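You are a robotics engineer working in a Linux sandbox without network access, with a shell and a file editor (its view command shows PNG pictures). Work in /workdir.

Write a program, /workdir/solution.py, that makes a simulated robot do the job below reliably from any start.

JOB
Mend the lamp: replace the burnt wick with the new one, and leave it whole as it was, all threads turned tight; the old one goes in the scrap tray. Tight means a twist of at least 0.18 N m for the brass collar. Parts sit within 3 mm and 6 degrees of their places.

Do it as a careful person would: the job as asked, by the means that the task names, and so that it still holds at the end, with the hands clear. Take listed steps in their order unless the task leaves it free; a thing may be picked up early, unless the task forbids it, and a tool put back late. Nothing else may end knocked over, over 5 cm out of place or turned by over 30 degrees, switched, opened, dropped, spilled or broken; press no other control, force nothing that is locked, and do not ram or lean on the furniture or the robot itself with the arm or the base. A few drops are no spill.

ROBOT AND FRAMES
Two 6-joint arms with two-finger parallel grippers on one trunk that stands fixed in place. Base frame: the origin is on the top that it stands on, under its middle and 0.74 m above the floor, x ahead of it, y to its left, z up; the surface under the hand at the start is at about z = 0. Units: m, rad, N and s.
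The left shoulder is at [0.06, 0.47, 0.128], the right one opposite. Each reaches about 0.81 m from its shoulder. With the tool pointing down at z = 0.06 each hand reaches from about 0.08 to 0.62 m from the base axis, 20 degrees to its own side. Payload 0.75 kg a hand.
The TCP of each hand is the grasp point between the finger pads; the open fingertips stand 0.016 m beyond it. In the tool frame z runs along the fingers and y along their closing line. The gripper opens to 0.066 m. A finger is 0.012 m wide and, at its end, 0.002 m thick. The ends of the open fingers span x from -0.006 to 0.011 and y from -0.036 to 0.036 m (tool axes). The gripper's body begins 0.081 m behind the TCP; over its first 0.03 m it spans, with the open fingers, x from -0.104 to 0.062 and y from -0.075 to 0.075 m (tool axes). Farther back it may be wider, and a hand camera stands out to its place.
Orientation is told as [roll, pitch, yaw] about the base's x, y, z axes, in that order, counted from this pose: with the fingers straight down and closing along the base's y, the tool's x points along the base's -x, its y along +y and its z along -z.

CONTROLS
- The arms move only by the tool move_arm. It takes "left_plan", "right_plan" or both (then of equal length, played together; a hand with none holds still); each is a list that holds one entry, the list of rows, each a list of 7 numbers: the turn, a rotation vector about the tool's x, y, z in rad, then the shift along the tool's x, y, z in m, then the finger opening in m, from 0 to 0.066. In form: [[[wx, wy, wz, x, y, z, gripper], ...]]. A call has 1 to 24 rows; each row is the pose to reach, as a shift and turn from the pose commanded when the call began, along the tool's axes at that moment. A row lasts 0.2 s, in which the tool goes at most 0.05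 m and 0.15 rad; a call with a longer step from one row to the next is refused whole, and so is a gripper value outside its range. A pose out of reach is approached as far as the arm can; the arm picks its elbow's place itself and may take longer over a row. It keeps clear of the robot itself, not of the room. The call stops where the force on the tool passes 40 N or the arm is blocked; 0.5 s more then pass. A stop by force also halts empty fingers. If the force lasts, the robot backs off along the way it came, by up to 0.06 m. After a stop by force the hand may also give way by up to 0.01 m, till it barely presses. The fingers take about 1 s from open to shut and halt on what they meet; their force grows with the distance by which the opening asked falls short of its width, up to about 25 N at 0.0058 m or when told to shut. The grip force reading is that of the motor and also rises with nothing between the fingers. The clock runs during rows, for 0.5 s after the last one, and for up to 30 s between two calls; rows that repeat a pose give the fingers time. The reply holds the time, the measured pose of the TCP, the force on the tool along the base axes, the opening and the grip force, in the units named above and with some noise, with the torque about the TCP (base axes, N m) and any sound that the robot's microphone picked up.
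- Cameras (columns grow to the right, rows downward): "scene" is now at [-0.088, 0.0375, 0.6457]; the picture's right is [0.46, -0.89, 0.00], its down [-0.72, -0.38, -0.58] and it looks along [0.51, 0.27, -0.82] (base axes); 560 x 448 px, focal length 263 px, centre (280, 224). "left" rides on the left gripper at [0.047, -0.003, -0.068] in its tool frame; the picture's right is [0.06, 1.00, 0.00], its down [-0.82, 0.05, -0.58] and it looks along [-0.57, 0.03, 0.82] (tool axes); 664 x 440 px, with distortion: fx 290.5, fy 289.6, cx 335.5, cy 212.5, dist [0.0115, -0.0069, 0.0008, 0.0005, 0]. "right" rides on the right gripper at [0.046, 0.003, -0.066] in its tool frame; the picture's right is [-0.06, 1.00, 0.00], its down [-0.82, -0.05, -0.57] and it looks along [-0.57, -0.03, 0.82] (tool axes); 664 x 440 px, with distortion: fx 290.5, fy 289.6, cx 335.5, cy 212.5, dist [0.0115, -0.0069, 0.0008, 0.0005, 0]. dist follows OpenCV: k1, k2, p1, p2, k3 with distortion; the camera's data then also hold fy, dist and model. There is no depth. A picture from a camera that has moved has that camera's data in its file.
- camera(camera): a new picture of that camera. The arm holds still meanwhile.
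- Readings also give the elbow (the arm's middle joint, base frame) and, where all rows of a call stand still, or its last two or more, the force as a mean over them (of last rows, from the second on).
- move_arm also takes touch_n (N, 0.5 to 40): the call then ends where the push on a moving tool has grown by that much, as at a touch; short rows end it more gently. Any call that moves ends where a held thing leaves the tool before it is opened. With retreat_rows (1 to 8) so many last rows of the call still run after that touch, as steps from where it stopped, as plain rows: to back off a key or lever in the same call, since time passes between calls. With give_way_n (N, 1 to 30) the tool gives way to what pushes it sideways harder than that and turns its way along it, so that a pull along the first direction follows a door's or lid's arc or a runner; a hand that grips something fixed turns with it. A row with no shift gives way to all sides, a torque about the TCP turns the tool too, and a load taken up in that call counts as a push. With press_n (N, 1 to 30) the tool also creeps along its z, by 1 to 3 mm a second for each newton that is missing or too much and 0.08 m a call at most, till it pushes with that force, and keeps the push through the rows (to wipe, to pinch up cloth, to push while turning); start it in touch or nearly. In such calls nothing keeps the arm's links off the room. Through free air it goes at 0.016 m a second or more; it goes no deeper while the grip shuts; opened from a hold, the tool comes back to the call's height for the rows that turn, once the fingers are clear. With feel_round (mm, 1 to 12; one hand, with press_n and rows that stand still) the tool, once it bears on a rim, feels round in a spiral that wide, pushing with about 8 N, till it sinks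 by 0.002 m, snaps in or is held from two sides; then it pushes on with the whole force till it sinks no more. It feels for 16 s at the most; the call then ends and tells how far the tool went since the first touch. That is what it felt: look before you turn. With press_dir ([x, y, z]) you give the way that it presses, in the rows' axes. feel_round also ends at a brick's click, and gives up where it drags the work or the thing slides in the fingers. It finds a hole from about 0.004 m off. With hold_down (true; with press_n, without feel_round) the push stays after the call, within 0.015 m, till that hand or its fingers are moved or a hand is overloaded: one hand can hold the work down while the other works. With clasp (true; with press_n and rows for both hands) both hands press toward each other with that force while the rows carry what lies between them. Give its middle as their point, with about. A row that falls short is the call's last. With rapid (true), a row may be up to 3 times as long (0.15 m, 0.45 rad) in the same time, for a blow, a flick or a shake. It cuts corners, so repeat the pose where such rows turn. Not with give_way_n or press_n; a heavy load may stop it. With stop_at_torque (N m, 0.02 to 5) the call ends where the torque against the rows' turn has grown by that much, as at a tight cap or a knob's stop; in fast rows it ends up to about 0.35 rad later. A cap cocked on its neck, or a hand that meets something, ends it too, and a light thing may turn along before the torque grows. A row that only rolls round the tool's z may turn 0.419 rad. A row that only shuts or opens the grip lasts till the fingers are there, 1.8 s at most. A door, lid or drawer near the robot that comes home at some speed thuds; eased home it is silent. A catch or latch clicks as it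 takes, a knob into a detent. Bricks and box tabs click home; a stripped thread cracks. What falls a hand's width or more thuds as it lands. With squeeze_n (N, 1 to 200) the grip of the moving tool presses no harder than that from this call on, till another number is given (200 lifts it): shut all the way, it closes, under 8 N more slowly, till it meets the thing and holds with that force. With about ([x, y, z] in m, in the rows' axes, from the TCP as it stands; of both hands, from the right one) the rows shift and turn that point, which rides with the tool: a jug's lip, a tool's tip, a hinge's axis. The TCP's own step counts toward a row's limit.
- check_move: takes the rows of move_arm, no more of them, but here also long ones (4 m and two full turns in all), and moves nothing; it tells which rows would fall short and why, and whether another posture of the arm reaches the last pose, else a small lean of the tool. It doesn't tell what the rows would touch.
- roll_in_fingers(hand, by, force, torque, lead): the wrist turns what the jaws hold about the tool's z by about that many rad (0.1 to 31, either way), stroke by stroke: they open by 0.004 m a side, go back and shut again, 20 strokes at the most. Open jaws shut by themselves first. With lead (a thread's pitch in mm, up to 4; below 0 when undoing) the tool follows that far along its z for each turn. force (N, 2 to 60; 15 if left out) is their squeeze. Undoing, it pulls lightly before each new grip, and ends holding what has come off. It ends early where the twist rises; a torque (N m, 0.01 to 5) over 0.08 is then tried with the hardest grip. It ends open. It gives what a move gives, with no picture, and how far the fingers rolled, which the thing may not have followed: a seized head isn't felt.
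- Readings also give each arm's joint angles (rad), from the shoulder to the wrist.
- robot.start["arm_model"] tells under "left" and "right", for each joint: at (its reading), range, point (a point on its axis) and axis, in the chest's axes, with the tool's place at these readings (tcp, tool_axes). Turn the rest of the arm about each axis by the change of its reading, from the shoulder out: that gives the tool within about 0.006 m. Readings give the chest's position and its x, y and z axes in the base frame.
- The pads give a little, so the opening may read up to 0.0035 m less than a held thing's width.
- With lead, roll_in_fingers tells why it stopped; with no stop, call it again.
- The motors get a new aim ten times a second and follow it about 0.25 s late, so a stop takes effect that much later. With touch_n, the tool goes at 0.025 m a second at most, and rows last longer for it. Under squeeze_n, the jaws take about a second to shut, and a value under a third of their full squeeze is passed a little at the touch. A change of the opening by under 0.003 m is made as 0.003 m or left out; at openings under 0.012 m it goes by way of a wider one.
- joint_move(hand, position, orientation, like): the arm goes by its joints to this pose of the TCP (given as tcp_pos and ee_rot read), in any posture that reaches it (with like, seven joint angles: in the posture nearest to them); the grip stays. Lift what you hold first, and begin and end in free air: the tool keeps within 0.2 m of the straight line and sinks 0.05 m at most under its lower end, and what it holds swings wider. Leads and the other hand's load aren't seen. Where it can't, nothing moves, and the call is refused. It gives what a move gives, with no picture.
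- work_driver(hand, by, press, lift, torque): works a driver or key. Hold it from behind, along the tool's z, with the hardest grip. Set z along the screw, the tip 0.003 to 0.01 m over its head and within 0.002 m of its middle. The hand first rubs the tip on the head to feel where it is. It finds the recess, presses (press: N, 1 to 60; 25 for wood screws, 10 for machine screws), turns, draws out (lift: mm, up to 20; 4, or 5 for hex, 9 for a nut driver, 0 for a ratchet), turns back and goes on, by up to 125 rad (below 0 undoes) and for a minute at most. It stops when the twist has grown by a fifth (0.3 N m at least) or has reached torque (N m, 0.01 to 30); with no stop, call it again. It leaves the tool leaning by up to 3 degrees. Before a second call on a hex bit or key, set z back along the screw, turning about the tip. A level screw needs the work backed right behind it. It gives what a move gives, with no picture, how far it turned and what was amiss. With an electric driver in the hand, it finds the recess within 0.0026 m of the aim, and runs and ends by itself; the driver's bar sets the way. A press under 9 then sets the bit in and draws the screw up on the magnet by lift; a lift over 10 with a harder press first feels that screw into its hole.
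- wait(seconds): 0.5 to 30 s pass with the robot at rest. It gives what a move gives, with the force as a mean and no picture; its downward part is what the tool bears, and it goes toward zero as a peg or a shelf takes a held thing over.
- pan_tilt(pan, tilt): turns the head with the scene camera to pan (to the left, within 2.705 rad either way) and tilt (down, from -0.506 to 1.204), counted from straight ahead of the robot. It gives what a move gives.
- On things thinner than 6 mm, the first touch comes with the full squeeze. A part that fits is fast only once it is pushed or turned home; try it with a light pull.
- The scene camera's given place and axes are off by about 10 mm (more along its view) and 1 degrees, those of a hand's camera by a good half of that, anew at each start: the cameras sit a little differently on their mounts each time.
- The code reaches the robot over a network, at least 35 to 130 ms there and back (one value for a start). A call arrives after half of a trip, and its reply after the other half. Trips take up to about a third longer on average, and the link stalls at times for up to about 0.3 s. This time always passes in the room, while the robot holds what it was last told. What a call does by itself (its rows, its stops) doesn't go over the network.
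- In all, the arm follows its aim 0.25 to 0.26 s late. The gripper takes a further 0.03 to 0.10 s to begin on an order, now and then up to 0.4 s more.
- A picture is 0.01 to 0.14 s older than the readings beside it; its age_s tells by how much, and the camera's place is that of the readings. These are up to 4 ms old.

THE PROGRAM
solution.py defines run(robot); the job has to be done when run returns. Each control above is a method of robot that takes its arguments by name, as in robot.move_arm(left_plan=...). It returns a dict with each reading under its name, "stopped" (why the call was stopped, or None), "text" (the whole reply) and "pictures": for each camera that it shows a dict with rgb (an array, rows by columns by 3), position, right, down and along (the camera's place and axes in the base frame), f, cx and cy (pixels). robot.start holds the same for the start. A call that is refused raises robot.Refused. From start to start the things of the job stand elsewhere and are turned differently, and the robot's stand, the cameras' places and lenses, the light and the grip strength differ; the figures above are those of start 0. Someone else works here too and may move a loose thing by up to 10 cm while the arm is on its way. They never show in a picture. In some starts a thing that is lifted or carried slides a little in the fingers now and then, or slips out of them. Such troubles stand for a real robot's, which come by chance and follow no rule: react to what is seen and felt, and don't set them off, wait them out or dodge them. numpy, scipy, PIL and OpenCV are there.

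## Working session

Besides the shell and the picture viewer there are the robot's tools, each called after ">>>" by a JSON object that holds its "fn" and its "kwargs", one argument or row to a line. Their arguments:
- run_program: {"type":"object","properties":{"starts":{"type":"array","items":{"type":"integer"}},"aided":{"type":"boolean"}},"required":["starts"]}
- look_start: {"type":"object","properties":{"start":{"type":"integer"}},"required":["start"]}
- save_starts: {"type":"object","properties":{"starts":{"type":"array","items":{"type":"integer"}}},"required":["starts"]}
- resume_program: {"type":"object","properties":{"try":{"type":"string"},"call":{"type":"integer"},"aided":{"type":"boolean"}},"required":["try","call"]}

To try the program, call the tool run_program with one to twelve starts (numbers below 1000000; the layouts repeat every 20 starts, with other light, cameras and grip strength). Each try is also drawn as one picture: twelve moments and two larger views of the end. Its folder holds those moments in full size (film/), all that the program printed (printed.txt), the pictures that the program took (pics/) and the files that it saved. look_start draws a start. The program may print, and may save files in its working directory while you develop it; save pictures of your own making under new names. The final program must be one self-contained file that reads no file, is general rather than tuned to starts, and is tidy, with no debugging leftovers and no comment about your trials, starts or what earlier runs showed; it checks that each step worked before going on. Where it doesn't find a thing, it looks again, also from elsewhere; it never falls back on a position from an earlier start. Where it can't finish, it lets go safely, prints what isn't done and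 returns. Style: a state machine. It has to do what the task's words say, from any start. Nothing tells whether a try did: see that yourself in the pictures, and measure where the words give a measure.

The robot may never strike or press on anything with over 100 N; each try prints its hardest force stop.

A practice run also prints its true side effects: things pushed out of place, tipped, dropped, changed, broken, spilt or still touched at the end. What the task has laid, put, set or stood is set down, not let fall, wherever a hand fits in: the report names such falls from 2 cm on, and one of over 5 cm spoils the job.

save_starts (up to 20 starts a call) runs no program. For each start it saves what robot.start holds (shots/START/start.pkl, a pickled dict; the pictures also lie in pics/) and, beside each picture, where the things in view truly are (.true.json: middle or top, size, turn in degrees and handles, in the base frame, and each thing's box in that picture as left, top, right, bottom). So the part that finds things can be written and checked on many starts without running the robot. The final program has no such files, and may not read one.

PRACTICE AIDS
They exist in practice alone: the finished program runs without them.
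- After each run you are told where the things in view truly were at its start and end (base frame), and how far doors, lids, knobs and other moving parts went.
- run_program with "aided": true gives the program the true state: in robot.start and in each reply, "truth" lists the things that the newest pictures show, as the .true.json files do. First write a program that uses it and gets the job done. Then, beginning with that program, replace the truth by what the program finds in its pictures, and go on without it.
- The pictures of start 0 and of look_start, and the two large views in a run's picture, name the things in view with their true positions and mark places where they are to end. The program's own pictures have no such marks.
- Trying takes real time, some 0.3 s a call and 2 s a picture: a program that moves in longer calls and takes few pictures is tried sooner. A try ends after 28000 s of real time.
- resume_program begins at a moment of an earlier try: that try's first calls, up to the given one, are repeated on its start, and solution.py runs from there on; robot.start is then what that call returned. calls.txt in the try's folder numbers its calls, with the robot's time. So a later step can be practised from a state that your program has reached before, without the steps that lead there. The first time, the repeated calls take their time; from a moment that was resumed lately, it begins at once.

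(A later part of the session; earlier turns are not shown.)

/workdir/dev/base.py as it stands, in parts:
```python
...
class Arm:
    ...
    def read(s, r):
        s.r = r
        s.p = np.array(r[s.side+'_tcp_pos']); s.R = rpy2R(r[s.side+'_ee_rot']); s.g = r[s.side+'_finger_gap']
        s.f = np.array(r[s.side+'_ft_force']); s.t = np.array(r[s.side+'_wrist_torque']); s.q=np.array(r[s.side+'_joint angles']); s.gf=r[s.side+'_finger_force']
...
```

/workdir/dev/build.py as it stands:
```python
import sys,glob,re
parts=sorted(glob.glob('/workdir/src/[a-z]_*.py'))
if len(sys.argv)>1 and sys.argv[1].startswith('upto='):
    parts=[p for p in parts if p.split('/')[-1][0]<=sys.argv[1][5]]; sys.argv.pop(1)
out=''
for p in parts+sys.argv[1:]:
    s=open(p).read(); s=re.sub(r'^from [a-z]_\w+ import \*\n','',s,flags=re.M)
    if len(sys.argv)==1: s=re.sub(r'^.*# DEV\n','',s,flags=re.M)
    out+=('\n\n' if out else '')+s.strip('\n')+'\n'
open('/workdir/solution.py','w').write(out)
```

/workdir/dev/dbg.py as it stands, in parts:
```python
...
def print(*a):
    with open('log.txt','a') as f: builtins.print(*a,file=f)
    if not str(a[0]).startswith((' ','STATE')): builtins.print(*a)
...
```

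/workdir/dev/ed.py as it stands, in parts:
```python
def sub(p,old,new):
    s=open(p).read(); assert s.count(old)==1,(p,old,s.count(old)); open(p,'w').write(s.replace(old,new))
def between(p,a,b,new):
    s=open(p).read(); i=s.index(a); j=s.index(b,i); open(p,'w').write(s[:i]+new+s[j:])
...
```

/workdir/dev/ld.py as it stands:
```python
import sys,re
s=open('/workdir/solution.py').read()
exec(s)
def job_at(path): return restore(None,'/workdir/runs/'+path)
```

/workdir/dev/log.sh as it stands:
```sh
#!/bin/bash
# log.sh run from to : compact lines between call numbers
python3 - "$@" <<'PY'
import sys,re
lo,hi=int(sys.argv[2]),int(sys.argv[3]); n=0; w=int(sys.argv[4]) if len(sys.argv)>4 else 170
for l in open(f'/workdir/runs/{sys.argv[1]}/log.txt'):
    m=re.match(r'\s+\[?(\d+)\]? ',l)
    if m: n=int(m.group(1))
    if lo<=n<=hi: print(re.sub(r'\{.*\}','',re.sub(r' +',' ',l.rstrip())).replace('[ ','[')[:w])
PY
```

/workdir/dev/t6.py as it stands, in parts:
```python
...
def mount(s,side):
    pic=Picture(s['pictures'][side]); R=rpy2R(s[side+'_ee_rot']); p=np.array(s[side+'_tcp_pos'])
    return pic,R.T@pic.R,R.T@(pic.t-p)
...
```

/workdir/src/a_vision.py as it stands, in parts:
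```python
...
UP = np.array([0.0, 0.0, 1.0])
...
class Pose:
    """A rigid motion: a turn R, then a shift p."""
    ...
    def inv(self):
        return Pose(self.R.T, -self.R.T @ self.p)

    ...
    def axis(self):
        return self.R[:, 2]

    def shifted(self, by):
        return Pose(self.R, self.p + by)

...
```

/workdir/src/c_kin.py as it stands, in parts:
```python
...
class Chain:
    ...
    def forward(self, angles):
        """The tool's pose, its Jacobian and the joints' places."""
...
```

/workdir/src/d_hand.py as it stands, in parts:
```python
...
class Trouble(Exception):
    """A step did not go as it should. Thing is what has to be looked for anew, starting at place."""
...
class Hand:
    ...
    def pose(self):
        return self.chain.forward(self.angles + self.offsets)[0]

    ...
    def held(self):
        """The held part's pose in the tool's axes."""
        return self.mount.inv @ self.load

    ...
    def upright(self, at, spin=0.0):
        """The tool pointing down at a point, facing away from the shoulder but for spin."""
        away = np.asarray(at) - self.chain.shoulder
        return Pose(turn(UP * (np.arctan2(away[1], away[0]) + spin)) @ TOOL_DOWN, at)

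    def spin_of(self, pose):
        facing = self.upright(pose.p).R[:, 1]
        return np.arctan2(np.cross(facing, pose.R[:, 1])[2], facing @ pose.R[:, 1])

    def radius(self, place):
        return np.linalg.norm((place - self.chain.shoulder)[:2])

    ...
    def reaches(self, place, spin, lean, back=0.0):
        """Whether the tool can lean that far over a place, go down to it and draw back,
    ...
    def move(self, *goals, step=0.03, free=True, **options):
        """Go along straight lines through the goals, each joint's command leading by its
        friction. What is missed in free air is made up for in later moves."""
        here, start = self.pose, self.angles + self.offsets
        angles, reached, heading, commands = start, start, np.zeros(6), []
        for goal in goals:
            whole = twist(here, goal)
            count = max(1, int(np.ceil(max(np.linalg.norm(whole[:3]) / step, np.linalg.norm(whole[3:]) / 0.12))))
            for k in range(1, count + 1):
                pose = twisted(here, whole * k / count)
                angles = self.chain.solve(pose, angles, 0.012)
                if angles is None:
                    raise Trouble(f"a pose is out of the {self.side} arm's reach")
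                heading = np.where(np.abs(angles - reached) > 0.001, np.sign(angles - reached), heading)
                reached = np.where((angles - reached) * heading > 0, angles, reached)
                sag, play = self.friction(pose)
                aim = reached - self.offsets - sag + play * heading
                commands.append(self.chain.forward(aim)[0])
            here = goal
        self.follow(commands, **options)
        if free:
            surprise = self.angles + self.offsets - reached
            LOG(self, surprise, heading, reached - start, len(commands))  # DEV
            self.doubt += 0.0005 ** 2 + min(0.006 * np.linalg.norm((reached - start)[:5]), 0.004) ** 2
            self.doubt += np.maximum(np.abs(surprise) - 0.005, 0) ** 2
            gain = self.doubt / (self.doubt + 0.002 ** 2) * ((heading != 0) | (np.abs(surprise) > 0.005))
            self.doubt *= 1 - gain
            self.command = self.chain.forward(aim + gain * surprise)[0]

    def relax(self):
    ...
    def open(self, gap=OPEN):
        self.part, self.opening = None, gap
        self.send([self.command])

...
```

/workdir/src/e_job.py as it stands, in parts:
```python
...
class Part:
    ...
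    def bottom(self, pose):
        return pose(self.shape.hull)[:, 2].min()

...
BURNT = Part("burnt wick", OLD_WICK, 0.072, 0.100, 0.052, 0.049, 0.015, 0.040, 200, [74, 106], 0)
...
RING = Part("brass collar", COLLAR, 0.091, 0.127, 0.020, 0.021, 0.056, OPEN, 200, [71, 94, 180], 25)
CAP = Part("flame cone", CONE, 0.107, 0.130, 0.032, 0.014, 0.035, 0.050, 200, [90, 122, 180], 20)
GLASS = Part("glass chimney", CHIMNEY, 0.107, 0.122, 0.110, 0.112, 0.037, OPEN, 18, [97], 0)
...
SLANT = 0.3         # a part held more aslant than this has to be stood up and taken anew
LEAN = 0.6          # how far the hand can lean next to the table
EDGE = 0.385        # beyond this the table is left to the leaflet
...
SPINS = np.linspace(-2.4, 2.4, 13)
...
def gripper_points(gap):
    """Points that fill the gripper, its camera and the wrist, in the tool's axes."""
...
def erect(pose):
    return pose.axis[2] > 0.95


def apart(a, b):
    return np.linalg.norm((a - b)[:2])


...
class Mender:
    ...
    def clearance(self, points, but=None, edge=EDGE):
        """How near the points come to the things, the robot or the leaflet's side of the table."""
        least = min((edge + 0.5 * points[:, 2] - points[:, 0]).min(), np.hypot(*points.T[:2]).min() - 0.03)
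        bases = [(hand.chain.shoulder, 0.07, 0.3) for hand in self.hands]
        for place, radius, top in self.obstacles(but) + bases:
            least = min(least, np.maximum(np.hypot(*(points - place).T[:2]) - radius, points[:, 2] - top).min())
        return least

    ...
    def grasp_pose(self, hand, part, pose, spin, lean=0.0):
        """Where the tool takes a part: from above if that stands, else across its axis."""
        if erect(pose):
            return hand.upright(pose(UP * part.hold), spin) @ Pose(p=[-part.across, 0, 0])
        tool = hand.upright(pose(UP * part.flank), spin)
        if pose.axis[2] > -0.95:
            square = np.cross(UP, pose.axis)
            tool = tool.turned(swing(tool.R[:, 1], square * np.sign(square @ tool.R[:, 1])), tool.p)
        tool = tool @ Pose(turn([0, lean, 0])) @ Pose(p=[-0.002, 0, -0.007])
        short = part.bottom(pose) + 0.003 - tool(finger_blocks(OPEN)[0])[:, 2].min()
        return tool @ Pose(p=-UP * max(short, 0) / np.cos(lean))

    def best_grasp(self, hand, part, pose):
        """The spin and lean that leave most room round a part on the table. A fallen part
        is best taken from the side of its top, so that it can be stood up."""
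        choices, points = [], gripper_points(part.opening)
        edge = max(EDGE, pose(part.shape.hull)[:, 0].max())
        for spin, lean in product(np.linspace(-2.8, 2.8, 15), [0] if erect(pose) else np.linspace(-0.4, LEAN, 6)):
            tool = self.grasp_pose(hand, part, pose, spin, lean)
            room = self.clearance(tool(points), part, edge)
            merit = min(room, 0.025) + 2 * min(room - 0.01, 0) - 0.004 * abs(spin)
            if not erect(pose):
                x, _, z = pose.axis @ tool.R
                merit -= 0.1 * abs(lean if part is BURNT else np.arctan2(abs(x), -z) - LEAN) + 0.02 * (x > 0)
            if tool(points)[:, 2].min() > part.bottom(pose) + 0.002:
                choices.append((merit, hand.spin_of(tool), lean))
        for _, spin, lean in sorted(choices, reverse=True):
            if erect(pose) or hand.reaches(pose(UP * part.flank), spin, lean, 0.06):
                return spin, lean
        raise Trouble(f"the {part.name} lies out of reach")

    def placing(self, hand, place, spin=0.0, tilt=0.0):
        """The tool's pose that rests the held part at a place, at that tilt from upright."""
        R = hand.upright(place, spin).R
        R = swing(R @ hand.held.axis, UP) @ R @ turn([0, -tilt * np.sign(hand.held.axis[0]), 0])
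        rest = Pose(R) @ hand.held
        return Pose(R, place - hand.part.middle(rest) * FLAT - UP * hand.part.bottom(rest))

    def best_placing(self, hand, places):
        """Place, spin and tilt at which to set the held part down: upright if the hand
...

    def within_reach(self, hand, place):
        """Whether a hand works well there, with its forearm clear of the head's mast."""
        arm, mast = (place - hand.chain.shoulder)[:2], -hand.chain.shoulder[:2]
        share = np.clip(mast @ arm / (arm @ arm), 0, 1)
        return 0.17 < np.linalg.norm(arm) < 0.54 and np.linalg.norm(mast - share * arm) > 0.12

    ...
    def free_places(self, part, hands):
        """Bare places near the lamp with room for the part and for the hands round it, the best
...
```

```bash
cd /workdir && dev/log.sh 031_start46 0 470 200 | grep -E "STATE|TROUBLE|CHIM\(|COL\(|CONE\(" | awk 'NR<=400' | grep -vE "lower|line_up|wind_up|roll|pull_up|twist_felt|loosen" | cut -c1-190 | sed -n 1,140p
```

```text
STATE survey call 0
 1 l survey n=9 p=[240.9 458.8 304.3] ax=[-0.3 0.1] s=0.01 gap=66.0 b=-2.0 tz=0.07 | NEW(108, -109) z0 y54 t0 | CONE(295, 50) z107 y-90 t0 | CHIM(295, 50) z107 y-90 t0 | COL(295, 50) z91 y-9
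STATE lift_off call 2
 15 l lift_off.draw_out n=7 p=[294.3 54.3 267.5] ax=[-0.2 0.2] s=-0.00 gap=36.4 b=-2.9 tz=-0.01 | CHIM(295, 52) z157 y-90 t0
STATE park call 15
 16 l set_down.travel n=2 p=[294.2 54.3 294.7] ax=[-0.2 0.2] s=-0.00 gap=36.4 b=-1.9 tz=-0.03 | CHIM(295, 52) z184 y-90 t0
 18 l set_down.travel n=5 p=[300.6 192.9 293.5] ax=[-0.4 0.5] s=0.00 gap=36.4 b=-2.9 tz=-0.01 | CHIM(301, 190) z183 y-78 t0
 19 l set_down.travel n=8 p=[302.1 195.5 153.8] ax=[-0.0 0.0] s=-0.01 gap=36.4 b=-2.6 tz=0.01 | CHIM(303, 193) z43 y-77 t0
 21 l park.set_down n=5 p=[297.9 193.1 118.7] ax=[0.0 0.0] s=0.01 gap=36.4 b=-1.1 tz=0.02 | CHIM(299, 190) z8 y-77 t0
 27 l let_go.relax n=1 p=[299.9 192.7 110.5] ax=[-0.2 0.2] s=0.00 gap=36.4 b=-3.9 tz=-0.01 | CHIM(301, 190) z0 y-77 t0
STATE lift_off call 30
 40 l grasp.shut n=1 p=[296.2 51.0 137.5] ax=[-0.1 0.3] s=-0.00 gap=34.4 b=-3.7 tz=-0.01  | CONE(296, 51) z107 y-90 t0
 41 l lift_off.draw_out n=7 p=[295.4 53.1 182.4] ax=[-0.1 0.5] s=-0.00 gap=34.4 b=-2.0 tz=0.01 | CONE(295, 52) z152 y-90 t0
STATE park call 41
 42 l set_down.travel n=2 p=[295.5 53.4 216.1] ax=[-0.1 0.3] s=-0.00 gap=34.4 b=-1.5 tz=0.01 | CONE(295, 53) z185 y-90 t0
 TRUE CONE(295, 53) z186 y-90 t0
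 44 l set_down.travel n=7 p=[119.5 130.2 213.7] ax=[-0.0 0.4] s=0.00 gap=34.4 b=-1.9 tz=-0.02 | CONE(119, 131) z183 y-109 t0
 45 l set_down.travel n=8 p=[124.3 132.8 75.1] ax=[-0.0 0.3] s=-0.01 gap=34.4 b=0.3 tz=-0.01 | CONE(125, 134) z44 y-109 t0
 47 l park.set_down n=5 p=[119.5 131.6 38.3] ax=[0.4 -0.2] s=0.01 gap=34.4 b=-0.8 tz=0.02 | CONE(121, 133) z7 y-109 t1
STATE unscrew call 56
 80 l unscrew.open n=1 p=[291.1 51.8 112.0] ax=[0.1 0.0] s=2.60 gap=66.0 b=-3.0 tz=-0.02 | COL(295, 51) z92 y-153 t0
 107 l unscrew n=3 p=[288.4 59.1 117.7] ax=[-0.6 1.4] s=2.60 gap=54.0 b=-15.5 tz=0.01 | COL(292, 58) z96 y72 t0 | OLD(292, 58) z72 y-91 t0 | BASE(292, 58) z0 y-91 t0
 109 l unscrew n=1 p=[288.0 57.8 117.3] ax=[-0.5 1.1] s=2.60 gap=54.0 b=3.0 tz=0.02 | COL(292, 56) z96 y72 t0 | OLD(292, 56) z72 y-90 t0 | BASE(292, 56) z0 y-90 t0
 117 l unscrew n=3 p=[287.0 58.6 122.2] ax=[-0.9 1.2] s=2.60 gap=54.0 b=-7.0 tz=0.01 | COL(291, 58) z101 y12 t1
 119 l unscrew.draw_out n=7 p=[287.0 59.3 174.3] ax=[-1.0 1.4] s=2.60 gap=54.0 b=-8.7 tz=-0.02 | COL(291, 58) z153 y12 t1
STATE park call 120
 121 l set_down.travel n=2 p=[287.2 58.2 205.8] ax=[-0.7 0.9] s=0.01 gap=54.0 b=-2.1 tz=-0.03 | COL(291, 58) z184 y-136 t2
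 123 l set_down.travel n=8 p=[140.2 217.8 205.6] ax=[0.3 -0.4] s=-0.00 gap=54.0 b=-2.4 tz=0.01 | COL(144, 217) z184 y-148 t1
 124 l set_down.travel n=8 p=[138.2 219.7 61.1] ax=[-0.1 -0.7] s=-0.00 gap=54.0 b=-1.4 tz=-0.01 | COL(142, 220) z40 y-148 t1
 TRUE COL(142, 220) z39 y-148 t1
 126 l park.set_down n=4 p=[138.5 218.4 27.8] ax=[1.2 -1.0] s=0.02 gap=54.0 b=-1.1 tz=0.03 | COL(143, 219) z6 y-148 t1
STATE lift_off call 134
STATE scrap call 149
STATE pick_up call 168
STATE pass_on call 182
STATE pick_up call 199
STATE fit call 211
STATE pick_up call 241
 243 l reach_for.travel n=5 p=[139.7 219.7 80.9] ax=[0.2 0.3] s=0.01 gap=65.6 b=-0.7 tz=0.00 | COL(211, 189) z0 y-149 t0
 TRUE COL(218, 186) z0 y-149 t0
 245 l reach_for.travel n=2 p=[139.6 219.1 102.0] ax=[0.1 0.1] s=-0.00 gap=65.6 b=-8.7 tz=-0.05 | COL(232, 179) z0 y-149 t0
 251 l reach_for.travel n=6 p=[225.5 171.7 62.7] ax=[0.7 -1.0] s=0.01 gap=65.6 b=8.2 tz=0.08 | CHIM(305, 191) z0 y-78 t3
 253 l reach_for.travel n=1 p=[226.4 175.6 62.6] ax=[0.4 -0.5] s=-0.01 gap=65.6 b=20.0 tz=0.11 | CHIM(306, 192) z-1 y-78 t4
 255 l reach_for.travel n=1 p=[228.3 176.4 63.1] ax=[0.5 -0.6] s=-0.02 gap=65.2 b=22.2 tz=0.16 | CHIM(307, 193) z-1 y-78 t4
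 TRUE CHIM(307, 193) z-1 y-78 t5
 257 l reach_for.settle n=1 p=[231.7 171.8 62.9] ax=[1.4 -2.2] s=-0.03 gap=65.2 b=36.6 tz=0.23 | CHIM(308, 191) z-1 y-78 t5
 258 l reach_for.settle n=1 p=[231.0 171.5 62.8] ax=[1.7 -2.0] s=-0.01 gap=65.6 b=0.3 tz=0.06 stopped in row 1 (left hand): the force on the tool passed i | CHIM(308, 191) z-1 y-78 t4
TROUBLE 258 the left arm stopped: stopped in row 1 (left hand): the force on the tool passed its limit at 46 N (the readings are from after the stop); the commanded pose is now the measured 
STATE retreat call 258
 259 l retreat.back_off n=11 p=[233.2 172.6 169.3] ax=[1.8 -2.6] s=-0.03 gap=65.6 b=-8.2 tz=-0.02 | CHIM(303, 191) z0 y-78 t0
STATE seek call 259
STATE pick_up call 264
 266 l reach_for.travel n=5 p=[229.3 179.0 76.7] ax=[-0.1 0.1] s=-0.03 gap=65.6 b=-0.9 tz=-0.03 | CHIM(308, 193) z-1 y-78 t5
 268 l reach_for.settle n=2 p=[230.1 169.8 62.7] ax=[1.5 -1.9] s=-0.01 gap=65.6 b=22.1 tz=0.22 | CHIM(308, 190) z-1 y-79 t4
 269 l reach_for.settle n=1 p=[229.8 169.5 62.7] ax=[1.7 -2.0] s=-0.01 gap=65.6 b=-3.4 tz=0.01 stopped in row 1 (left hand): the force on the tool passed i | CHIM(307, 192) z0 y-78 t3
TROUBLE 269 the left arm stopped: stopped in row 1 (left hand): the force on the tool passed its limit at 48 N (the readings are from after the stop); the commanded pose is now the measured 
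STATE retreat call 269
 270 l retreat.back_off n=11 p=[231.1 167.6 170.5] ax=[2.0 -2.7] s=-0.01 gap=65.6 b=-7.5 tz=0.00 | CHIM(303, 191) z0 y-78 t0
STATE seek call 270
STATE pick_up call 275
 277 l reach_for.travel n=5 p=[227.9 180.9 76.1] ax=[-0.1 -0.1] s=-0.02 gap=65.6 b=-1.0 tz=-0.05 | CHIM(309, 191) z-1 y-78 t5
 279 l reach_for.settle n=2 p=[231.4 169.4 63.1] ax=[1.8 -1.9] s=0.00 gap=65.6 b=20.3 tz=0.29 | CHIM(310, 188) z-2 y-78 t6
TROUBLE 280 the left arm stopped: stopped in row 1 (left hand): the force on the tool passed its limit at 44 N (the readings are from after the stop); the commanded pose is now the measured 
STATE retreat call 280
 281 l retreat.back_off n=11 p=[232.0 170.6 170.3] ax=[2.0 -2.3] s=-0.01 gap=65.6 b=-8.2 tz=-0.03 | CHIM(304, 191) z0 y-78 t0
STATE seek call 281
STATE pick_up call 286
 288 l reach_for.travel n=5 p=[228.3 178.5 80.6] ax=[0.2 -0.4] s=-0.02 gap=65.6 b=-0.2 tz=-0.07 | CHIM(308, 193) z-1 y-78 t4
 290 l reach_for.settle n=2 p=[230.8 170.0 63.0] ax=[1.3 -1.9] s=-0.01 gap=65.6 b=19.8 tz=0.19 | CHIM(309, 190) z-1 y-78 t4
TROUBLE 292 the left arm stopped: stopped in row 1 (left hand): the force on the tool passed its limit at 49 N (the readings are from after the stop); the commanded pose is now the measured 
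STATE retreat call 292
 293 l retreat.back_off n=11 p=[232.5 168.9 169.1] ax=[2.0 -2.7] s=-0.02 gap=65.6 b=-7.7 tz=-0.02 | CHIM(304, 191) z0 y-78 t0
STATE seek call 293
STATE pick_up call 298
 300 l reach_for.travel n=5 p=[228.5 179.3 79.5] ax=[-0.1 0.1] s=-0.02 gap=65.6 b=-0.7 tz=0.04 | CHIM(308, 193) z-1 y-78 t4
 302 l reach_for.settle n=2 p=[230.2 177.4 63.5] ax=[0.4 -0.1] s=-0.01 gap=65.6 b=-1.8 tz=0.03 stopped in row 2 (left hand): the force on the tool passed i | CHIM(309, 193) z-1 y-78 t5
TROUBLE 302 the left arm stopped: stopped in row 2 (left hand): the force on the tool passed its limit at 40 N (the readings are from after the stop); the commanded pose is now the measured 
STATE retreat call 302
 303 l retreat.back_off n=11 p=[230.3 177.1 170.5] ax=[0.8 -0.8] s=-0.01 gap=65.6 b=-7.6 tz=-0.02 | CHIM(304, 190) z0 y-78 t0
STATE seek call 303
STATE pick_up call 308
 309 l reach_for.travel n=5 p=[228.5 179.6 76.7] ax=[-0.1 0.2] s=-0.01 gap=65.6 b=-0.3 tz=-0.05 | CHIM(310, 190) z-1 y-78 t5
 311 l reach_for.settle n=2 p=[231.7 172.3 62.6] ax=[1.7 -1.9] s=0.01 gap=65.2 b=23.9 tz=0.40 | CHIM(311, 188) z-2 y-78 t6
 313 l reach_for.settle n=1 p=[232.3 172.5 62.8] ax=[1.9 -1.8] s=0.01 gap=65.2 b=-0.8 tz=0.03 stopped in row 1 (left hand): the force on the tool passed i | CHIM(311, 188) z-1 y-78 t5
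TROUBLE 313 the left arm stopped: stopped in row 1 (left hand): the force on the tool passed its limit at 40 N (the readings are from after the stop); the commanded pose is now the measured 
STATE retreat call 313
 314 l retreat.back_off n=11 p=[232.8 171.0 169.3] ax=[2.2 -2.5] s=-0.00 gap=65.6 b=-7.9 tz=0.02 | CHIM(305, 190) z0 y-77 t0
STATE seek call 314
STATE pick_up call 319
 321 l reach_for.travel n=5 p=[229.5 178.8 77.3] ax=[-0.2 0.1] s=-0.02 gap=65.6 b=-0.4 tz=0.01 | CHIM(309, 192) z-1 y-77 t4
 323 l reach_for.settle n=2 p=[230.7 170.1 62.3] ax=[1.7 -1.9] s=-0.00 gap=65.6 b=21.6 tz=0.30 | CHIM(309, 189) z-1 y-77 t4
 324 l reach_for.settle n=1 p=[229.3 171.1 62.4] ax=[1.6 -1.6] s=-0.00 gap=65.6 b=-3.4 tz=-0.01 stopped in row 1 (left hand): the force on the tool passed i | CHIM(308, 190) z-1 y-78 t3
TROUBLE 324 the left arm stopped: stopped in row 1 (left hand): the force on the tool passed its limit at 42 N (the readings are from after the stop); the commanded pose is now the measured 
STATE retreat call 324
 325 l retreat.back_off n=11 p=[229.6 170.3 170.3] ax=[1.9 -2.4] s=-0.01 gap=65.6 b=-8.3 tz=-0.02 | CHIM(305, 190) z0 y-78 t0
STATE seek call 325
STATE pick_up call 330
 332 l reach_for.travel n=5 p=[229.7 180.4 77.2] ax=[0.1 -0.1] s=-0.02 gap=65.6 b=-0.8 tz=0.03 | CHIM(311, 190) z-1 y-78 t5
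 334 l reach_for.settle n=2 p=[228.3 179.5 50.4] ax=[-0.1 0.2] s=-0.02 gap=65.6 b=-1.3 tz=0.02 | CHIM(311, 189) z-1 y-78 t5
 336 l grasp.reach_for n=5 p=[226.7 179.5 19.3] ax=[-0.1 0.2] s=-0.02 gap=65.6 b=-0.6 tz=0.03 | CHIM(320, 187) z0 y-80 t1
 338 l reach_for.settle n=1 p=[228.0 178.9 19.4] ax=[0.1 0.0] s=-0.01 gap=65.6 b=-2.3 tz=0.04 | CHIM(321, 187) z0 y-80 t1
 339 l reach_for.settle n=1 p=[228.4 177.9 20.5] ax=[0.1 -0.0] s=-0.02 gap=65.6 b=-6.1 tz=-0.03 | CHIM(321, 186) z-1 y-80 t2
 341 l shut.relax n=1 p=[228.7 177.4 20.6] ax=[0.1 -0.1] s=-0.02 gap=65.6 b=-5.0 tz=0.06 | CHIM(322, 186) z-1 y-80 t2
 343 l pick_up n=4 p=[228.7 176.2 42.9] ax=[0.1 -0.2] s=-0.02 gap=55.2 b=-9.9 tz=-0.05 | CHIM(321, 187) z0 y-80 t1 | COL(232, 178) z22 y-149 t0
STATE fit call 343
 344 l fit.travel n=8 p=[227.4 174.1 158.3] ax=[0.1 -0.3] s=-0.01 gap=0.0 b=-4.2 tz=0.00 stopped in row 6 (left hand): the held thing left the tool; | CHIM(320, 188) z0 y-80 t0 | COL(216, 16
TROUBLE 344 the brass collar slipped out of the fingers
STATE retreat call 344
STATE seek call 344
STATE pick_up call 351
 361 l grasp.shut n=1 p=[208.7 167.6 20.5] ax=[-0.1 -0.0] s=-1.61 gap=54.0 b=-3.0 tz=0.03  | COL(215, 169) z0 y-142 t0
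 362 l pick_up n=4 p=[208.2 165.3 44.2] ax=[-0.1 0.1] s=-1.61 gap=54.0 b=-9.5 tz=-0.05 | COL(215, 167) z24 y-142 t0
STATE fit call 362
 363 l fit.travel n=8 p=[206.8 165.4 203.0] ax=[-0.1 0.0] s=-1.60 gap=53.6 b=-8.4 tz=-0.01 | COL(213, 166) z183 y-142 t0
 TRUE COL(213, 167) z183 y-142 t0
 365 l fit.travel n=24 p=[252.9 102.6 204.4] ax=[-0.1 -0.0] s=0.84 gap=53.6 b=-3.3 tz=-0.04 | COL(253, 103) z184 y0 t0
 366 l fit.travel n=17 p=[287.3 58.7 204.2] ax=[-0.1 0.3] s=2.58 gap=53.6 b=-2.5 tz=0.02 | COL(291, 55) z184 y101 t0
 367 l fit.travel n=1 p=[286.8 59.7 193.1] ax=[-0.3 0.4] s=2.58 gap=53.6 b=-2.1 tz=-0.03 | COL(290, 56) z172 y101 t0
 TRUE COL(290, 56) z173 y101 t0
STATE tighten call 396
 415 l tighten.press n=1 p=[287.9 57.9 116.3] ax=[0.1 -0.2] s=2.59 gap=54.0 b=6.7 tz=0.08 | COL(292, 57) z95 y165 t0
 422 l tighten.press n=1 p=[287.9 56.4 113.7] ax=[0.2 -0.5] s=2.59 gap=54.0 b=2.4 tz=0.01 | COL(292, 57) z94 y-135 t0
 431 l tighten.press n=1 p=[287.2 57.6 111.5] ax=[0.1 -0.3] s=2.59 gap=54.0 b=2.4 tz=-0.03 | COL(291, 57) z92 y-75 t0
STATE put_back call 445
 452 l put_back.settle n=3 p=[290.1 51.6 111.1] ax=[0.1 -0.6] s=0.07 gap=54.0 b=-0.7 tz=-0.05 | NEW(294, 51) z72 y69 t0 | COL(293, 52) z91 y77 t0 | BASE(293, 52) z0 y-91 t0
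 453 l put_back.settle n=2 p=[292.3 49.0 111.3] ax=[0.3 -1.1] s=0.05 gap=54.0 b=1.2 tz=0.09 | NEW(296, 49) z72 y69 t0 | COL(295, 50) z91 y77 t0 | BASE(295, 50) z0 y-91 t0
 454 l put_back.relax n=1 p=[292.5 48.8 111.3] ax=[0.4 -1.1] s=0.05 gap=54.0 b=-4.3 tz=0.03 | NEW(296, 49) z72 y68 t0 | COL(296, 49) z91 y77 t0 | BASE(296, 49) z0 y-92 t0
STATE pick_up call 457
 470 l grasp.shut n=1 p=[118.5 126.6 30.8] ax=[-0.1 -0.2] s=-0.02 gap=34.4 b=-4.8 tz=0.01  | CONE(122, 131) z0 y-109 t0
```

```bash
cd /workdir/dev && cat > t48.py <<'EOF'
exec(open('ld.py').read())
import builtins
P_=builtins.print
np.set_printoptions(precision=3)
job=job_at('031_start40/job198.pkl')
hand=job.left; part=hand.part
P_('slant',np.degrees(hand.slant),'axis in tool',hand.held.axis,'p',hand.held.p, 'spin',hand.spin)
P_({k.name:v.p for k,v in job.loose.items()}, job.lamp, job.tray)
places=job.free_places(part,[hand]); P_(len(places),[tuple(p[:2].round(2)) for p in places])
slant=hand.slant; side=np.sign(hand.held.axis[0]); points=gripper_points(part.opening)
for tilt in dict.fromkeys([0, part.slack / 2, part.slack, *part.tilts[:2]]):
    n=dict(room=0,low=0,reach0=0,reach1=0,ok=0)
    for place,spin in product(places,SPINS):
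        tool = job.placing(hand, place, spin, tilt)
        visits = [(tool, (slant - tilt) * side, 0.0)]
        if tilt > 1:
            retake = job.grasp_pose(hand, part, tool @ hand.held, spin + np.pi * (side > 0), LEAN)
            visits.append((retake, LEAN, 0.06))
        room = min(job.clearance(pose(points), part) for pose, _, _ in visits)
        if tool(points)[:,2].min()<=0.004: n['low']+=1; low=tool(points)[:,2].min(); continue
        if room<=0.012: n['room']+=1; continue
        r=[hand.reaches(pose.p, hand.spin_of(pose), *rest) for pose, *rest in visits]
        if not r[0]: n['reach0']+=1
        elif not all(r): n['reach1']+=1
        else: n['ok']+=1
    P_(np.degrees(tilt),n,low)
EOF
python3 t48.py; cat ../src/b_shapes.py; grep -n "def finger_blocks" -A14 ../src/*.py
```

```text
slant 130.93772384206179 axis in tool [-0.755  0.000  0.655] p [ 0.039 -0.000 -0.024] spin 1.845942497032771
{'glass chimney': array([0.300, 0.286, 0.000]), 'flame cone': array([ 0.121,  0.185, -0.001]), 'brass collar': array([ 0.140,  0.087, -0.000]), 'burnt wick': array([0.258, 0.453, 0.004])} [0.288 0.148 0.000] [0.257 0.455 0.000]
51 [(np.float64(0.21), np.float64(0.03)), (np.float64(0.24), np.float64(0.0)), (np.float64(0.21), np.float64(0.0)), (np.float64(0.18), np.float64(0.0)), (np.float64(0.03), np.float64(0.18)), (np.float64(0.24), np.float64(-0.03)), (np.float64(0.21), np.float64(-0.03)), (np.float64(0.0), np.float64(0.18)), (np.float64(0.18), np.float64(-0.03)), (np.float64(0.0), np.float64(0.21)), (np.float64(0.03), np.float64(0.21)), (np.float64(0.18), np.float64(0.24)), (np.float64(0.15), np.float64(-0.03)), (np.float64(0.15), np.float64(0.0)), (np.float64(0.27), np.float64(0.0)), (np.float64(0.15), np.float64(-0.06)), (np.float64(0.18), np.float64(0.21)), (np.float64(0.24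), np.float64(0.03)), (np.float64(0.15), np.float64(0.27)), (np.float64(0.06), np.float64(0.24)), (np.float64(0.0), np.float64(0.24)), (np.float64(0.03), np.float64(0.24)), (np.float64(0.18), np.float64(0.18)), (np.float64(0.18), np.float64(0.15)), (np.float64(0.12), np.float64(0.27)), (np.float64(0.06), np.float64(0.21)), (np.float64(0.03), np.float64(0.15)), (np.float64(0.06), np.float64(0.15)), (np.float64(0.21), np.float64(0.06)), (np.float64(0.06), np.float64(0.18)), (np.float64(0.09), np.float64(0.27)), (np.float64(0.15), np.float64(0.24)), (np.float64(0.18), np.float64(0.03)), (np.float64(0.27), np.float64(0.03)), (np.float64(0.06), np.float64(0.27)), (np.float64(0.0), np.float64(0.27)), (np.float64(0.03), np.float64(0.27)), (np.float64(0.0), np.float64(0.15)), (np.float64(0.3), np.float64(0.6)), (np.float64(0.12), np.float64(0.3)), (np.float64(0.21), np.float64(0.6)), (np.float64(0.09), np.float64(0.24)), (np.float64(0.15), np.float64(0.3)), (np.float64(0.09), np.float64(0.3)), (np.float64(0.18), np.float64(0.27)), (np.float64(0.27), np.float64(0.6)), (np.float64(0.0), np.float64(0.3)), (np.float64(0.12), np.float64(0.24)), (np.float64(0.03), np.float64(0.3)), (np.float64(0.18), np.float64(0.6)), (np.float64(0.24), np.float64(0.6))]
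0.0 {'room': 0, 'low': 663, 'reach0': 0, 'reach1': 0, 'ok': 0} -0.14315838213823945
74.0 {'room': 0, 'low': 663, 'reach0': 0, 'reach1': 0, 'ok': 0} -9.439443230537317e-05
106.0 {'room': 0, 'low': 663, 'reach0': 0, 'reach1': 0, 'ok': 0} 0.0011729220386610603
from a_vision import *


# ------------------------------------------------------- the lamp and hands

BASE = Turned([(0, 0, NONE), (66, 0, DARK), (66, 6.5, DARK), (40, 12, NONE), (14, 22, NONE), (14, 34, NONE),
               (29.8, 37.4, RED), (41.9, 44.9, RED), (47.2, 50.8, RED), (51, 60.3, RED), (49.9, 66, RED),
               (46.1, 74.6, RED), (41.4, 80.1, RED), (18, 86, YELLOW), (18, 98, YELLOW), (17.2, 100, YELLOW),
               (11.1, 100, ANY, ANY), (11, 70, NONE), (0, 70, NONE)])
COLLAR = Turned([(19, 0, NONE), (23, 0, NONE), (23, 13, NONE), (27, 14.6, YELLOW), (28.4, 15.9, YELLOW),
                 (26.6, 17, NONE), (27.5, 28, YELLOW), (26.5, 28, ANY, ANY), (24.7, 25.8, ANY), (24.7, 16, NONE, ANY),
                 (12.5, 16, NONE, ANY), (12, 19, NONE), (11, 21, NONE), (8.8, 20.8, ANY, ANY), (8.8, 13, NONE),
                 (19, 13, NONE)])
CONE = Turned([(0, 0, NONE), (17.5, 0, ANY), (17.5, 24.5, ANY, ANY), (11, 35, ANY), (8.9, 35, ANY, ANY), (8, 30, NONE),
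               (0, 30, NONE)])
CHIMNEY = Turned([(22, 0, NONE), (24, 0, NONE), (23.7, 14, ANY), (28.3, 38.4, ANY), (29, 54.8, ANY), (26.3, 64.5, ANY),
                  (17.4, 91.7, ANY), (18.6, 135, ANY, ANY), (16.4, 135, ANY, ANY), (15.4, 92, NONE), (27, 53, NONE),
                  (22, 14, NONE)], clear=True)
NEW_WICK, OLD_WICK = (
    Turned([(0, 0, NONE), (7.4, 0, YELLOW), (8.5, 2.2, YELLOW), (8.5, 28, YELLOW), (16, 28.5, ANY), (16, 31, ANY, ANY),
            (7.5, 31, cue), (7.5, 60, cue, ANY), (6.2, 60, cue), (6.2, 66.5, cue), (4.9, 68, cue), (0, 68, NONE)])
    for cue in (ANY, DARK))


def finger_edges(gap):
    """The straight edges of both fingers in the tool's axes."""
    lines = []
    for side in (-1, 1):
        y = side * gap * 500
        lines += [((6.5, y, 16), (-3.1, y, 16), (0, -side, 1), DARK),
                  ((-3.1, y, 16), (-14.6, y, -52), (-1, -side, 0), DARK),
                  ((7.6, y + side, 14.1), (19.2, y + side * 13.1, -31.9), (1, side, 0), DARK)]
    return Lines(lines)


def finger_blocks(gap):
    """Convex blocks that make up both fingers, as corner points in the tool's axes."""
    blade = [(7, 0, 16), (-3.1, 0, 16), (7, 1, 16), (22, 0, -44), (22, 16, -44), (-16, 0, -60), (-16, 16, -44)]
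    knuckle = [(x, y, z) for x, z in ((22, -42), (28, -48), (30.5, -55), (28, -62), (-16, -60)) for y in (0, 30)]
    return [(np.array(block) / 1000 + [0, gap / 2, 0]) * [1, side, 1] for block in (blade, knuckle) for side in (-1, 1)]


def find_fingers(picture, guess, gap):
    """Where the tool truly lies in the axes of its camera."""
    model = finger_edges(gap)
    light = cv2.GaussianBlur(np.log(picture.lab[..., 0] + 10), (0, 0), 2.5)
    slope = np.dstack([cv2.Sobel(light, cv2.CV_32F, k, 1 - k) for k in (1, 0)]) / 8
    slope /= np.linalg.norm(slope, axis=2, keepdims=True) + 0.04
    points, _, normal, _ = picture.trace(model, guess, 6)
    across, deep = np.arange(-0.015, 0.0151, 0.001), np.arange(-0.022, 0.0221, 0.002)
    shifts = np.stack(np.meshgrid(across, across, deep), -1).reshape(-1, 3)
    score = (picture.sample(picture.pixels(points + shifts[:, None]), slope) * normal).sum(2).mean(1)
    return refine(picture, model, guess.shifted(shifts[score.argmax()]), guess, np.zeros(3), 0.006, 0.012,
                  (4, 3, 2, 1.5, 1, 1))
../src/b_shapes.py:36:def finger_blocks(gap):
../src/b_shapes.py-37-    """Convex blocks that make up both fingers, as corner points in the tool's axes."""
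../src/b_shapes.py-38-    blade = [(7, 0, 16), (-3.1, 0, 16), (7, 1, 16), (22, 0, -44), (22, 16, -44), (-16, 0, -60), (-16, 16, -44)]
../src/b_shapes.py-39-    knuckle = [(x, y, z) for x, z in ((22, -42), (28, -48), (30.5, -55), (28, -62), (-16, -60)) for y in (0, 30)]
../src/b_shapes.py-40-    return [(np.array(block) / 1000 + [0, gap / 2, 0]) * [1, side, 1] for block in (blade, knuckle) for side in (-1, 1)]
../src/b_shapes.py-41-
../src/b_shapes.py-42-
../src/b_shapes.py-43-def find_fingers(picture, guess, gap):
../src/b_shapes.py-44-    """Where the tool truly lies in the axes of its camera."""
../src/b_shapes.py-45-    model = finger_edges(gap)
../src/b_shapes.py-46-    light = cv2.GaussianBlur(np.log(picture.lab[..., 0] + 10), (0, 0), 2.5)
../src/b_shapes.py-47-    slope = np.dstack([cv2.Sobel(light, cv2.CV_32F, k, 1 - k) for k in (1, 0)]) / 8
../src/b_shapes.py-48-    slope /= np.linalg.norm(slope, axis=2, keepdims=True) + 0.04
../src/b_shapes.py-49-    points, _, normal, _ = picture.trace(model, guess, 6)
../src/b_shapes.py-50-    across, deep = np.arange(-0.015, 0.0151, 0.001), np.arange(-0.022, 0.0221, 0.002)
```

```bash
cd /workdir/dev && cat > t49.py <<'EOF'
import re,glob,sys,math,collections
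B=collections.defaultdict(list)
for d in sorted(glob.glob('/workdir/runs/0[23]*_start*')):
    try: L=open(d+'/log.txt').read().split('\n')
    except: continue
    pos={}; hand=(0,0,0); ev=[]; n=0
    for l in L:
        m=re.match(r'\s+(\d+) ([lr]) (\S+) n=\d+ p=\[(.*?)\].*gap=([\d.]+) b=(-?[\d.]+)',l)
        if m:
            n=int(m.group(1)); who=m.group(3); gap=float(m.group(5)); hand=tuple(map(float,m.group(4).split()))
            if d.split('/')[-1][:3]>='027' and 'start46' not in d: B[who].append(float(m.group(6)))
        for name,x,y,z,t in re.findall(r'(\w+)\((-?\d+), (-?\d+)\) z(-?\d+) y-?\d+ t(\d+)',l):
            p=(int(x),int(y),int(z),int(t))
            if name in pos and gap>64 and abs(pos[name][2]-p[2])<2 and p[3]<2 and math.hypot(p[0]-pos[name][0],p[1]-pos[name][1])>12 and abs(p[2])<6: ev.append((n,name,pos[name][:2],p[:2]))
            pos[name]=p
    if ev: print(d.split('/')[-1],ev)
import numpy as np
for k,v in sorted(B.items()): 
    if max(v)>6: print(k,len(v),np.percentile(v,[50,99]).round(1),sorted(v)[-3:])
EOF
python3 t49.py; ls -d ../runs/0[23]*_start* | wc -l
```

```text
027_start17 [(233, 'COL', (98, 241), (60, 253))]
027_start7 [(201, 'COL', (128, 94), (64, 110))]
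030_start37 [(235, 'COL', (298, 312), (378, 258))]
031_start46 [(243, 'COL', (143, 220), (211, 189)), (245, 'COL', (218, 186), (232, 179))]
fit.lower 1687 [-1.2  8.6] [9.6, 10.1, 10.7]
loosen.press 48 [7.2 9.7] [9.2, 9.4, 9.9]
loosen.roll 48 [5.6 9.1] [8.5, 8.6, 9.6]
loosen.twist_felt 48 [5.6 9.4] [8.1, 8.6, 10.2]
pull_up.press 40 [2.2 6. ] [5.3, 5.6, 6.2]
pull_up.twist_felt 183 [1.7 5.8] [5.7, 6.0, 6.1]
put_back.settle 59 [1.4 7.9] [5.8, 6.4, 9.9]
set_down.lower 789 [-0.9 12.1] [14.4, 14.8, 15.1]
tighten.press 148 [ 6.5 10.3] [10.1, 10.4, 10.4]
tighten.pull_up 183 [1.9 6. ] [5.9, 6.4, 6.4]
tighten.roll 209 [1.  7.7] [7.7, 7.8, 8.6]
tighten.twist_felt 108 [ 6.4 10.3] [9.5, 10.4, 10.7]
unscrew 72 [-8.8  6.2] [4.8, 5.8, 7.2]
48
```

```bash
cd /workdir && cp -r src src_old4 && cd dev && cat > /tmp/e.py <<'EOF'
from ed import *
sub(J,'''        """Where the tool takes a part: from above if that stands, else across its axis."""
        if erect(pose):
            return hand.upright(pose(UP * part.hold), spin) @ Pose(p=[-part.across, 0, 0])
        tool = hand.upright(pose(UP * part.flank), spin)
        if pose.axis[2] > -0.95:
''','''        """Where the tool takes a part: straight from above, or else by its flank."""
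        if erect(pose) and not lean:
            return hand.upright(pose(UP * part.hold), spin) @ Pose(p=[-part.across, 0, 0])
        tool = hand.upright(pose(UP * part.flank), spin)
        if abs(pose.axis[2]) < 0.95:
''')
between(J,'    def best_grasp(','    def placing(','''    def best_grasp(self, hand, part, pose):
        """The spin and lean that leave most room round a part on the table. Over a standing part the
        hand leans only to miss a tall neighbour. A fallen one is best taken from the side of its top,
        so that it can be stood up."""
        choices, points = [], gripper_points(part.opening)
        edge = max(EDGE, pose(part.shape.hull)[:, 0].max())
        leans = [0, -0.35, 0.35, 0.5] if erect(pose) else np.linspace(-0.4, LEAN, 6)
        for spin, lean in product(np.linspace(-2.8, 2.8, 15), leans):
            tool = self.grasp_pose(hand, part, pose, spin, lean)
            room = self.clearance(tool(np.r_[points, points - UP * 0.06]), part, edge)
            merit = min(room, 0.025) + 2 * min(room - 0.01, 0) - 0.004 * abs(spin)
            if erect(pose):
                merit -= 0.025 * bool(lean) + 0.02 * abs(lean)
            else:
                x, _, z = pose.axis @ tool.R
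                merit -= 0.1 * abs(lean if part is BURNT else np.arctan2(abs(x), -z) - LEAN) + 0.02 * (x > 0)
            if tool(points)[:, 2].min() > part.bottom(pose) + 0.002:
                choices.append((merit, hand.spin_of(tool), lean))
        for _, spin, lean in sorted(choices, reverse=True):
            if erect(pose) and not lean or hand.reaches(pose(UP * part.flank), spin, lean, 0.06):
                return spin, lean
        raise Trouble(f"the {part.name} lies out of reach")

''')
EOF
cat ed.py; PYTHONPATH=. python3 /tmp/e.py && cd .. && python3 dev/build.py dev/dbg.py && sed -n '/def best_grasp/,/def best_placing/p' src/e_job.py
```

```text
def sub(p,old,new):
    s=open(p).read(); assert s.count(old)==1,(p,old,s.count(old)); open(p,'w').write(s.replace(old,new))
def between(p,a,b,new):
    s=open(p).read(); i=s.index(a); j=s.index(b,i); open(p,'w').write(s[:i]+new+s[j:])
V,J,H,B,K=['/workdir/src/'+n for n in('a_vision.py','e_job.py','d_hand.py','b_shapes.py','c_kin.py')]
    def best_grasp(self, hand, part, pose):
        """The spin and lean that leave most room round a part on the table. Over a standing part the
        hand leans only to miss a tall neighbour. A fallen one is best taken from the side of its top,
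        so that it can be stood up."""
        choices, points = [], gripper_points(part.opening)
        edge = max(EDGE, pose(part.shape.hull)[:, 0].max())
        leans = [0, -0.35, 0.35, 0.5] if erect(pose) else np.linspace(-0.4, LEAN, 6)
        for spin, lean in product(np.linspace(-2.8, 2.8, 15), leans):
            tool = self.grasp_pose(hand, part, pose, spin, lean)
            room = self.clearance(tool(np.r_[points, points - UP * 0.06]), part, edge)
            merit = min(room, 0.025) + 2 * min(room - 0.01, 0) - 0.004 * abs(spin)
            if erect(pose):
                merit -= 0.025 * bool(lean) + 0.02 * abs(lean)
            else:
                x, _, z = pose.axis @ tool.R
                merit -= 0.1 * abs(lean if part is BURNT else np.arctan2(abs(x), -z) - LEAN) + 0.02 * (x > 0)
            if tool(points)[:, 2].min() > part.bottom(pose) + 0.002:
                choices.append((merit, hand.spin_of(tool), lean))
        for _, spin, lean in sorted(choices, reverse=True):
            if erect(pose) and not lean or hand.reaches(pose(UP * part.flank), spin, lean, 0.06):
                return spin, lean
        raise Trouble(f"the {part.name} lies out of reach")

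    def placing(self, hand, place, spin=0.0, tilt=0.0):
        """The tool's pose that rests the held part at a place, at that tilt from upright."""
        R = hand.upright(place, spin).R
        R = swing(R @ hand.held.axis, UP) @ R @ turn([0, -tilt * np.sign(hand.held.axis[0]), 0])
        rest = Pose(R) @ hand.held
        return Pose(R, place - hand.part.middle(rest) * FLAT - UP * hand.part.bottom(rest))

    def best_placing(self, hand, places):
```

```bash
cd /workdir/dev && cat > /tmp/e.py <<'EOF'
from ed import *
between(J,'    def best_placing(','    def within_reach(','''    def best_placing(self, hand, places):
        """Place, spin and tilt at which to set the held part down: upright if the hand
        can lean that far, else lying where it can be taken better, else as it hangs."""
        part, slant, points = hand.part, hand.slant, gripper_points(hand.part.opening)
        side, body = np.sign(hand.held.axis[0]), points[points[:, 2] < 0]
        tilts = [] if part is BURNT else [0, part.slack / 2, part.slack, *part.tilts[:2]]
        for tilt in dict.fromkeys([0] if slant < SLANT else tilts + [slant]):
            choices, bound = [], slant < SLANT or tilt == slant
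            for (rank, place), spin in product(enumerate(places[:1] if slant < SLANT else places), SPINS):
                tool = self.placing(hand, place, spin, tilt)
                visits = [(tool, (slant - tilt) * side, 0.0)]
                if tilt > 1 and not bound:
                    retake = self.grasp_pose(hand, part, tool @ hand.held, spin + np.pi * (side > 0), LEAN)
                    visits.append((retake, LEAN, 0.06))
                room = min(self.clearance(pose(points), part) for pose, _, _ in visits)
                if bound or room > 0.012 and tool(body)[:, 2].min() > 0.004 and tool(points)[:, 2].min() > -0.002:
                    cost = 0.004 * abs(spin) + 0.0001 * rank + 0.2 * max(hand.radius(place) - 0.42, 0)
                    choices.append((min(room, 0.025) - cost, rank, spin, visits))
            for _, rank, spin, visits in sorted(choices, key=lambda choice: -choice[0]):
                if bound or all(hand.reaches(pose.p, hand.spin_of(pose), *rest) for pose, *rest in visits):
                    return places[rank], spin, tilt

''')
sub(H,'''            self.command = self.chain.forward(aim + gain * surprise)[0]
''','''            self.command = self.chain.forward(aim + gain * surprise)[0]
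''')
sub(H,'''        if free:
''','''        if free and self.bearing > 13:
            raise Trouble(f"the {self.side} hand has met something")
        if free:
''')
EOF
PYTHONPATH=. python3 /tmp/e.py && cd .. && python3 dev/build.py dev/dbg.py && cd dev && cat > t50.py <<'EOF'
exec(open('ld.py').read())
import builtins,sys,time,glob
P_=builtins.print
np.set_printoptions(precision=0)
rng=np.random.default_rng(int(sys.argv[1]))
job=job_at('031_start40/job198.pkl'); hand=job.left
pl,sp,tilt=job.best_placing(hand,job.free_places(hand.part,[hand])); P_('start40:',pl*1000,sp,np.degrees(tilt))
J_=['031_start46/job241.pkl','031_start42/job196.pkl','031_start45/job223.pkl','031_start50/job241.pkl','031_start47/job200.pkl','031_start39/job237.pkl']
for trial in range(int(sys.argv[2])):
    job=job_at(J_[trial%6]); part=RING
    if trial%3==2: part=CAP; job.loose.pop(RING); job.fitted.append(RING)
    while True:
        a=rng.uniform(0,6.283); new=job.loose[part].shifted(rng.uniform(0.04,0.1)*np.array([np.cos(a),np.sin(a),0]))
        if job.clearance(new(part.shape.hull),part,0.46)>0.004: break
    job.loose[part]=pose=new
    hand=job.left
    out=f'{part.name[:12]:12s} at {pose.p[:2]*1000} lamp {apart(pose.p,job.lamp)*1000:.0f} chim {apart(pose.p,job.loose[GLASS].p)*1000:.0f} reach {job.within_reach(hand,pose.p)}:'
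    t=time.time()
    spin,lean=job.best_grasp(hand,part,pose); t=time.time()-t
    tool=job.grasp_pose(hand,part,pose,spin,lean)
    room=job.clearance(tool(gripper_points(part.opening)),part,1)
    out+=f' s{spin:.1f} l{lean:.2f} room {room*1000:.0f} [{t:.1f}s]'
    if lean:
        hand.load=hand.mount@(tool.inv@pose); hand.part=part; del job.loose[part]
        place,sp,tilt=job.best_placing(hand,job.free_places(part,[hand]))
        out+=f' -> {place[:2]*1000} s{sp:.1f} t{np.degrees(tilt):.0f}'
    if lean or room<0.012: P_(out,flush=True)
EOF
python3 t50.py 1 150
```

```text
start40: [  0. 210.   0.] -0.8 106.0
brass collar at [221. 199.] lamp 156 chim 79 reach True: s-2.4 l0.50 room 20 [0.0s] -> [ 60. 240.] s-0.4 t0
brass collar at [172. 174.] lamp 126 chim 172 reach True: s0.8 l-0.35 room 21 [0.0s] -> [150.  60.] s0.0 t0
brass collar at [196. 146.] lamp 127 chim 114 reach True: s-2.0 l0.35 room 23 [0.0s] -> [120. 240.] s0.0 t0
brass collar at [192. 178.] lamp 154 chim 109 reach True: s-1.6 l0.00 room 7 [0.0s]
brass collar at [192. 161.] lamp 140 chim 112 reach True: s-1.6 l0.00 room 5 [0.0s]
brass collar at [202.  78.] lamp 120 chim 232 reach True: s-0.4 l0.35 room 21 [0.0s] -> [150.  90.] s0.0 t0
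brass collar at [191.  57.] lamp 109 chim 170 reach True: s1.2 l-0.35 room 11 [0.0s] -> [ 90. 180.] s0.0 t0
brass collar at [190. 237.] lamp 138 chim 122 reach True: s-1.2 l0.00 room 11 [0.0s]
flame cone   at [176. 155.] lamp 133 chim 153 reach True: s-0.4 l0.00 room 11 [0.0s]
brass collar at [198.  98.] lamp 112 chim 216 reach True: s1.6 l-0.35 room 25 [0.0s] -> [150.  60.] s0.0 t0
flame cone   at [175. 177.] lamp 175 chim 103 reach True: s-2.0 l0.00 room 7 [0.0s]
brass collar at [184. 157.] lamp 143 chim 121 reach True: s-1.2 l0.00 room 11 [0.0s]
flame cone   at [186. 176.] lamp 134 chim 134 reach True: s-0.8 l0.00 room 11 [0.0s]
brass collar at [114.  12.] lamp 199 chim 237 reach False: s0.0 l0.00 room 9 [0.0s]
brass collar at [177. 130.] lamp 121 chim 200 reach True: s1.2 l-0.35 room 22 [0.0s] -> [150.  60.] s0.0 t0
brass collar at [194. 154.] lamp 134 chim 113 reach True: s-1.2 l0.00 room 4 [0.0s]
brass collar at [248.   7.] lamp 105 chim 219 reach True: s-1.2 l0.50 room 20 [0.1s] -> [ 30. 240.] s0.0 t0
brass collar at [65. 78.] lamp 243 chim 316 reach False: s2.0 l0.35 room 24 [0.0s] -> [150.  90.] s0.0 t0
brass collar at [97. 12.] lamp 243 chim 343 reach False: s1.6 l0.35 room 27 [0.0s] -> [150.  90.] s0.0 t0
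flame cone   at [201. 231.] lamp 208 chim 92 reach True: s-2.0 l0.50 room 12 [0.0s] -> [120. 240.] s0.0 t0
flame cone   at [189. 131.] lamp 113 chim 159 reach True: s-0.8 l0.00 room 5 [0.0s]
brass collar at [227. 236.] lamp 188 chim 85 reach True: s-2.8 l0.35 room 8 [0.0s] -> [120. 240.] s0.0 t0
brass collar at [251.   2.] lamp 109 chim 225 reach True: s-1.2 l0.50 room 23 [0.1s] -> [ 30. 240.] s0.0 t0
brass collar at [186. 112.] lamp 117 chim 210 reach True: s1.6 l-0.35 room 26 [0.0s] -> [150.  60.] s0.0 t0
flame cone   at [186. 151.] lamp 122 chim 148 reach True: s-0.8 l0.00 room 11 [0.0s]
brass collar at [180.  88.] lamp 133 chim 234 reach True: s-1.2 l0.00 room 10 [0.0s]
brass collar at [103. -43.] lamp 237 chim 292 reach False: s1.2 l0.00 room 11 [0.0s]
brass collar at [172. 153.] lamp 124 chim 186 reach True: s0.8 l-0.35 room 22 [0.0s] -> [150.  60.] s0.0 t0
brass collar at [191. 193.] lamp 114 chim 145 reach True: s-0.4 l0.00 room 0 [0.0s]
brass collar at [102.  17.] lamp 207 chim 238 reach False: s1.6 l0.00 room 4 [0.0s]
```

```bash
cd /workdir && python3 dev/build.py dev/dbg.py && echo "RESUME='031_start46/job241.pkl'" >> solution.py && sed -n 238,245p runs/031_start46/calls.txt | cut -c1-150
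```

```text
238 295.5 s move_arm
239 297.5 s move_arm
240 299.2 s move_arm
241 299.3 s camera
242 302.1 s move_arm
243 303.8 s move_arm
244 303.9 s camera
245 306.5 s move_arm
```

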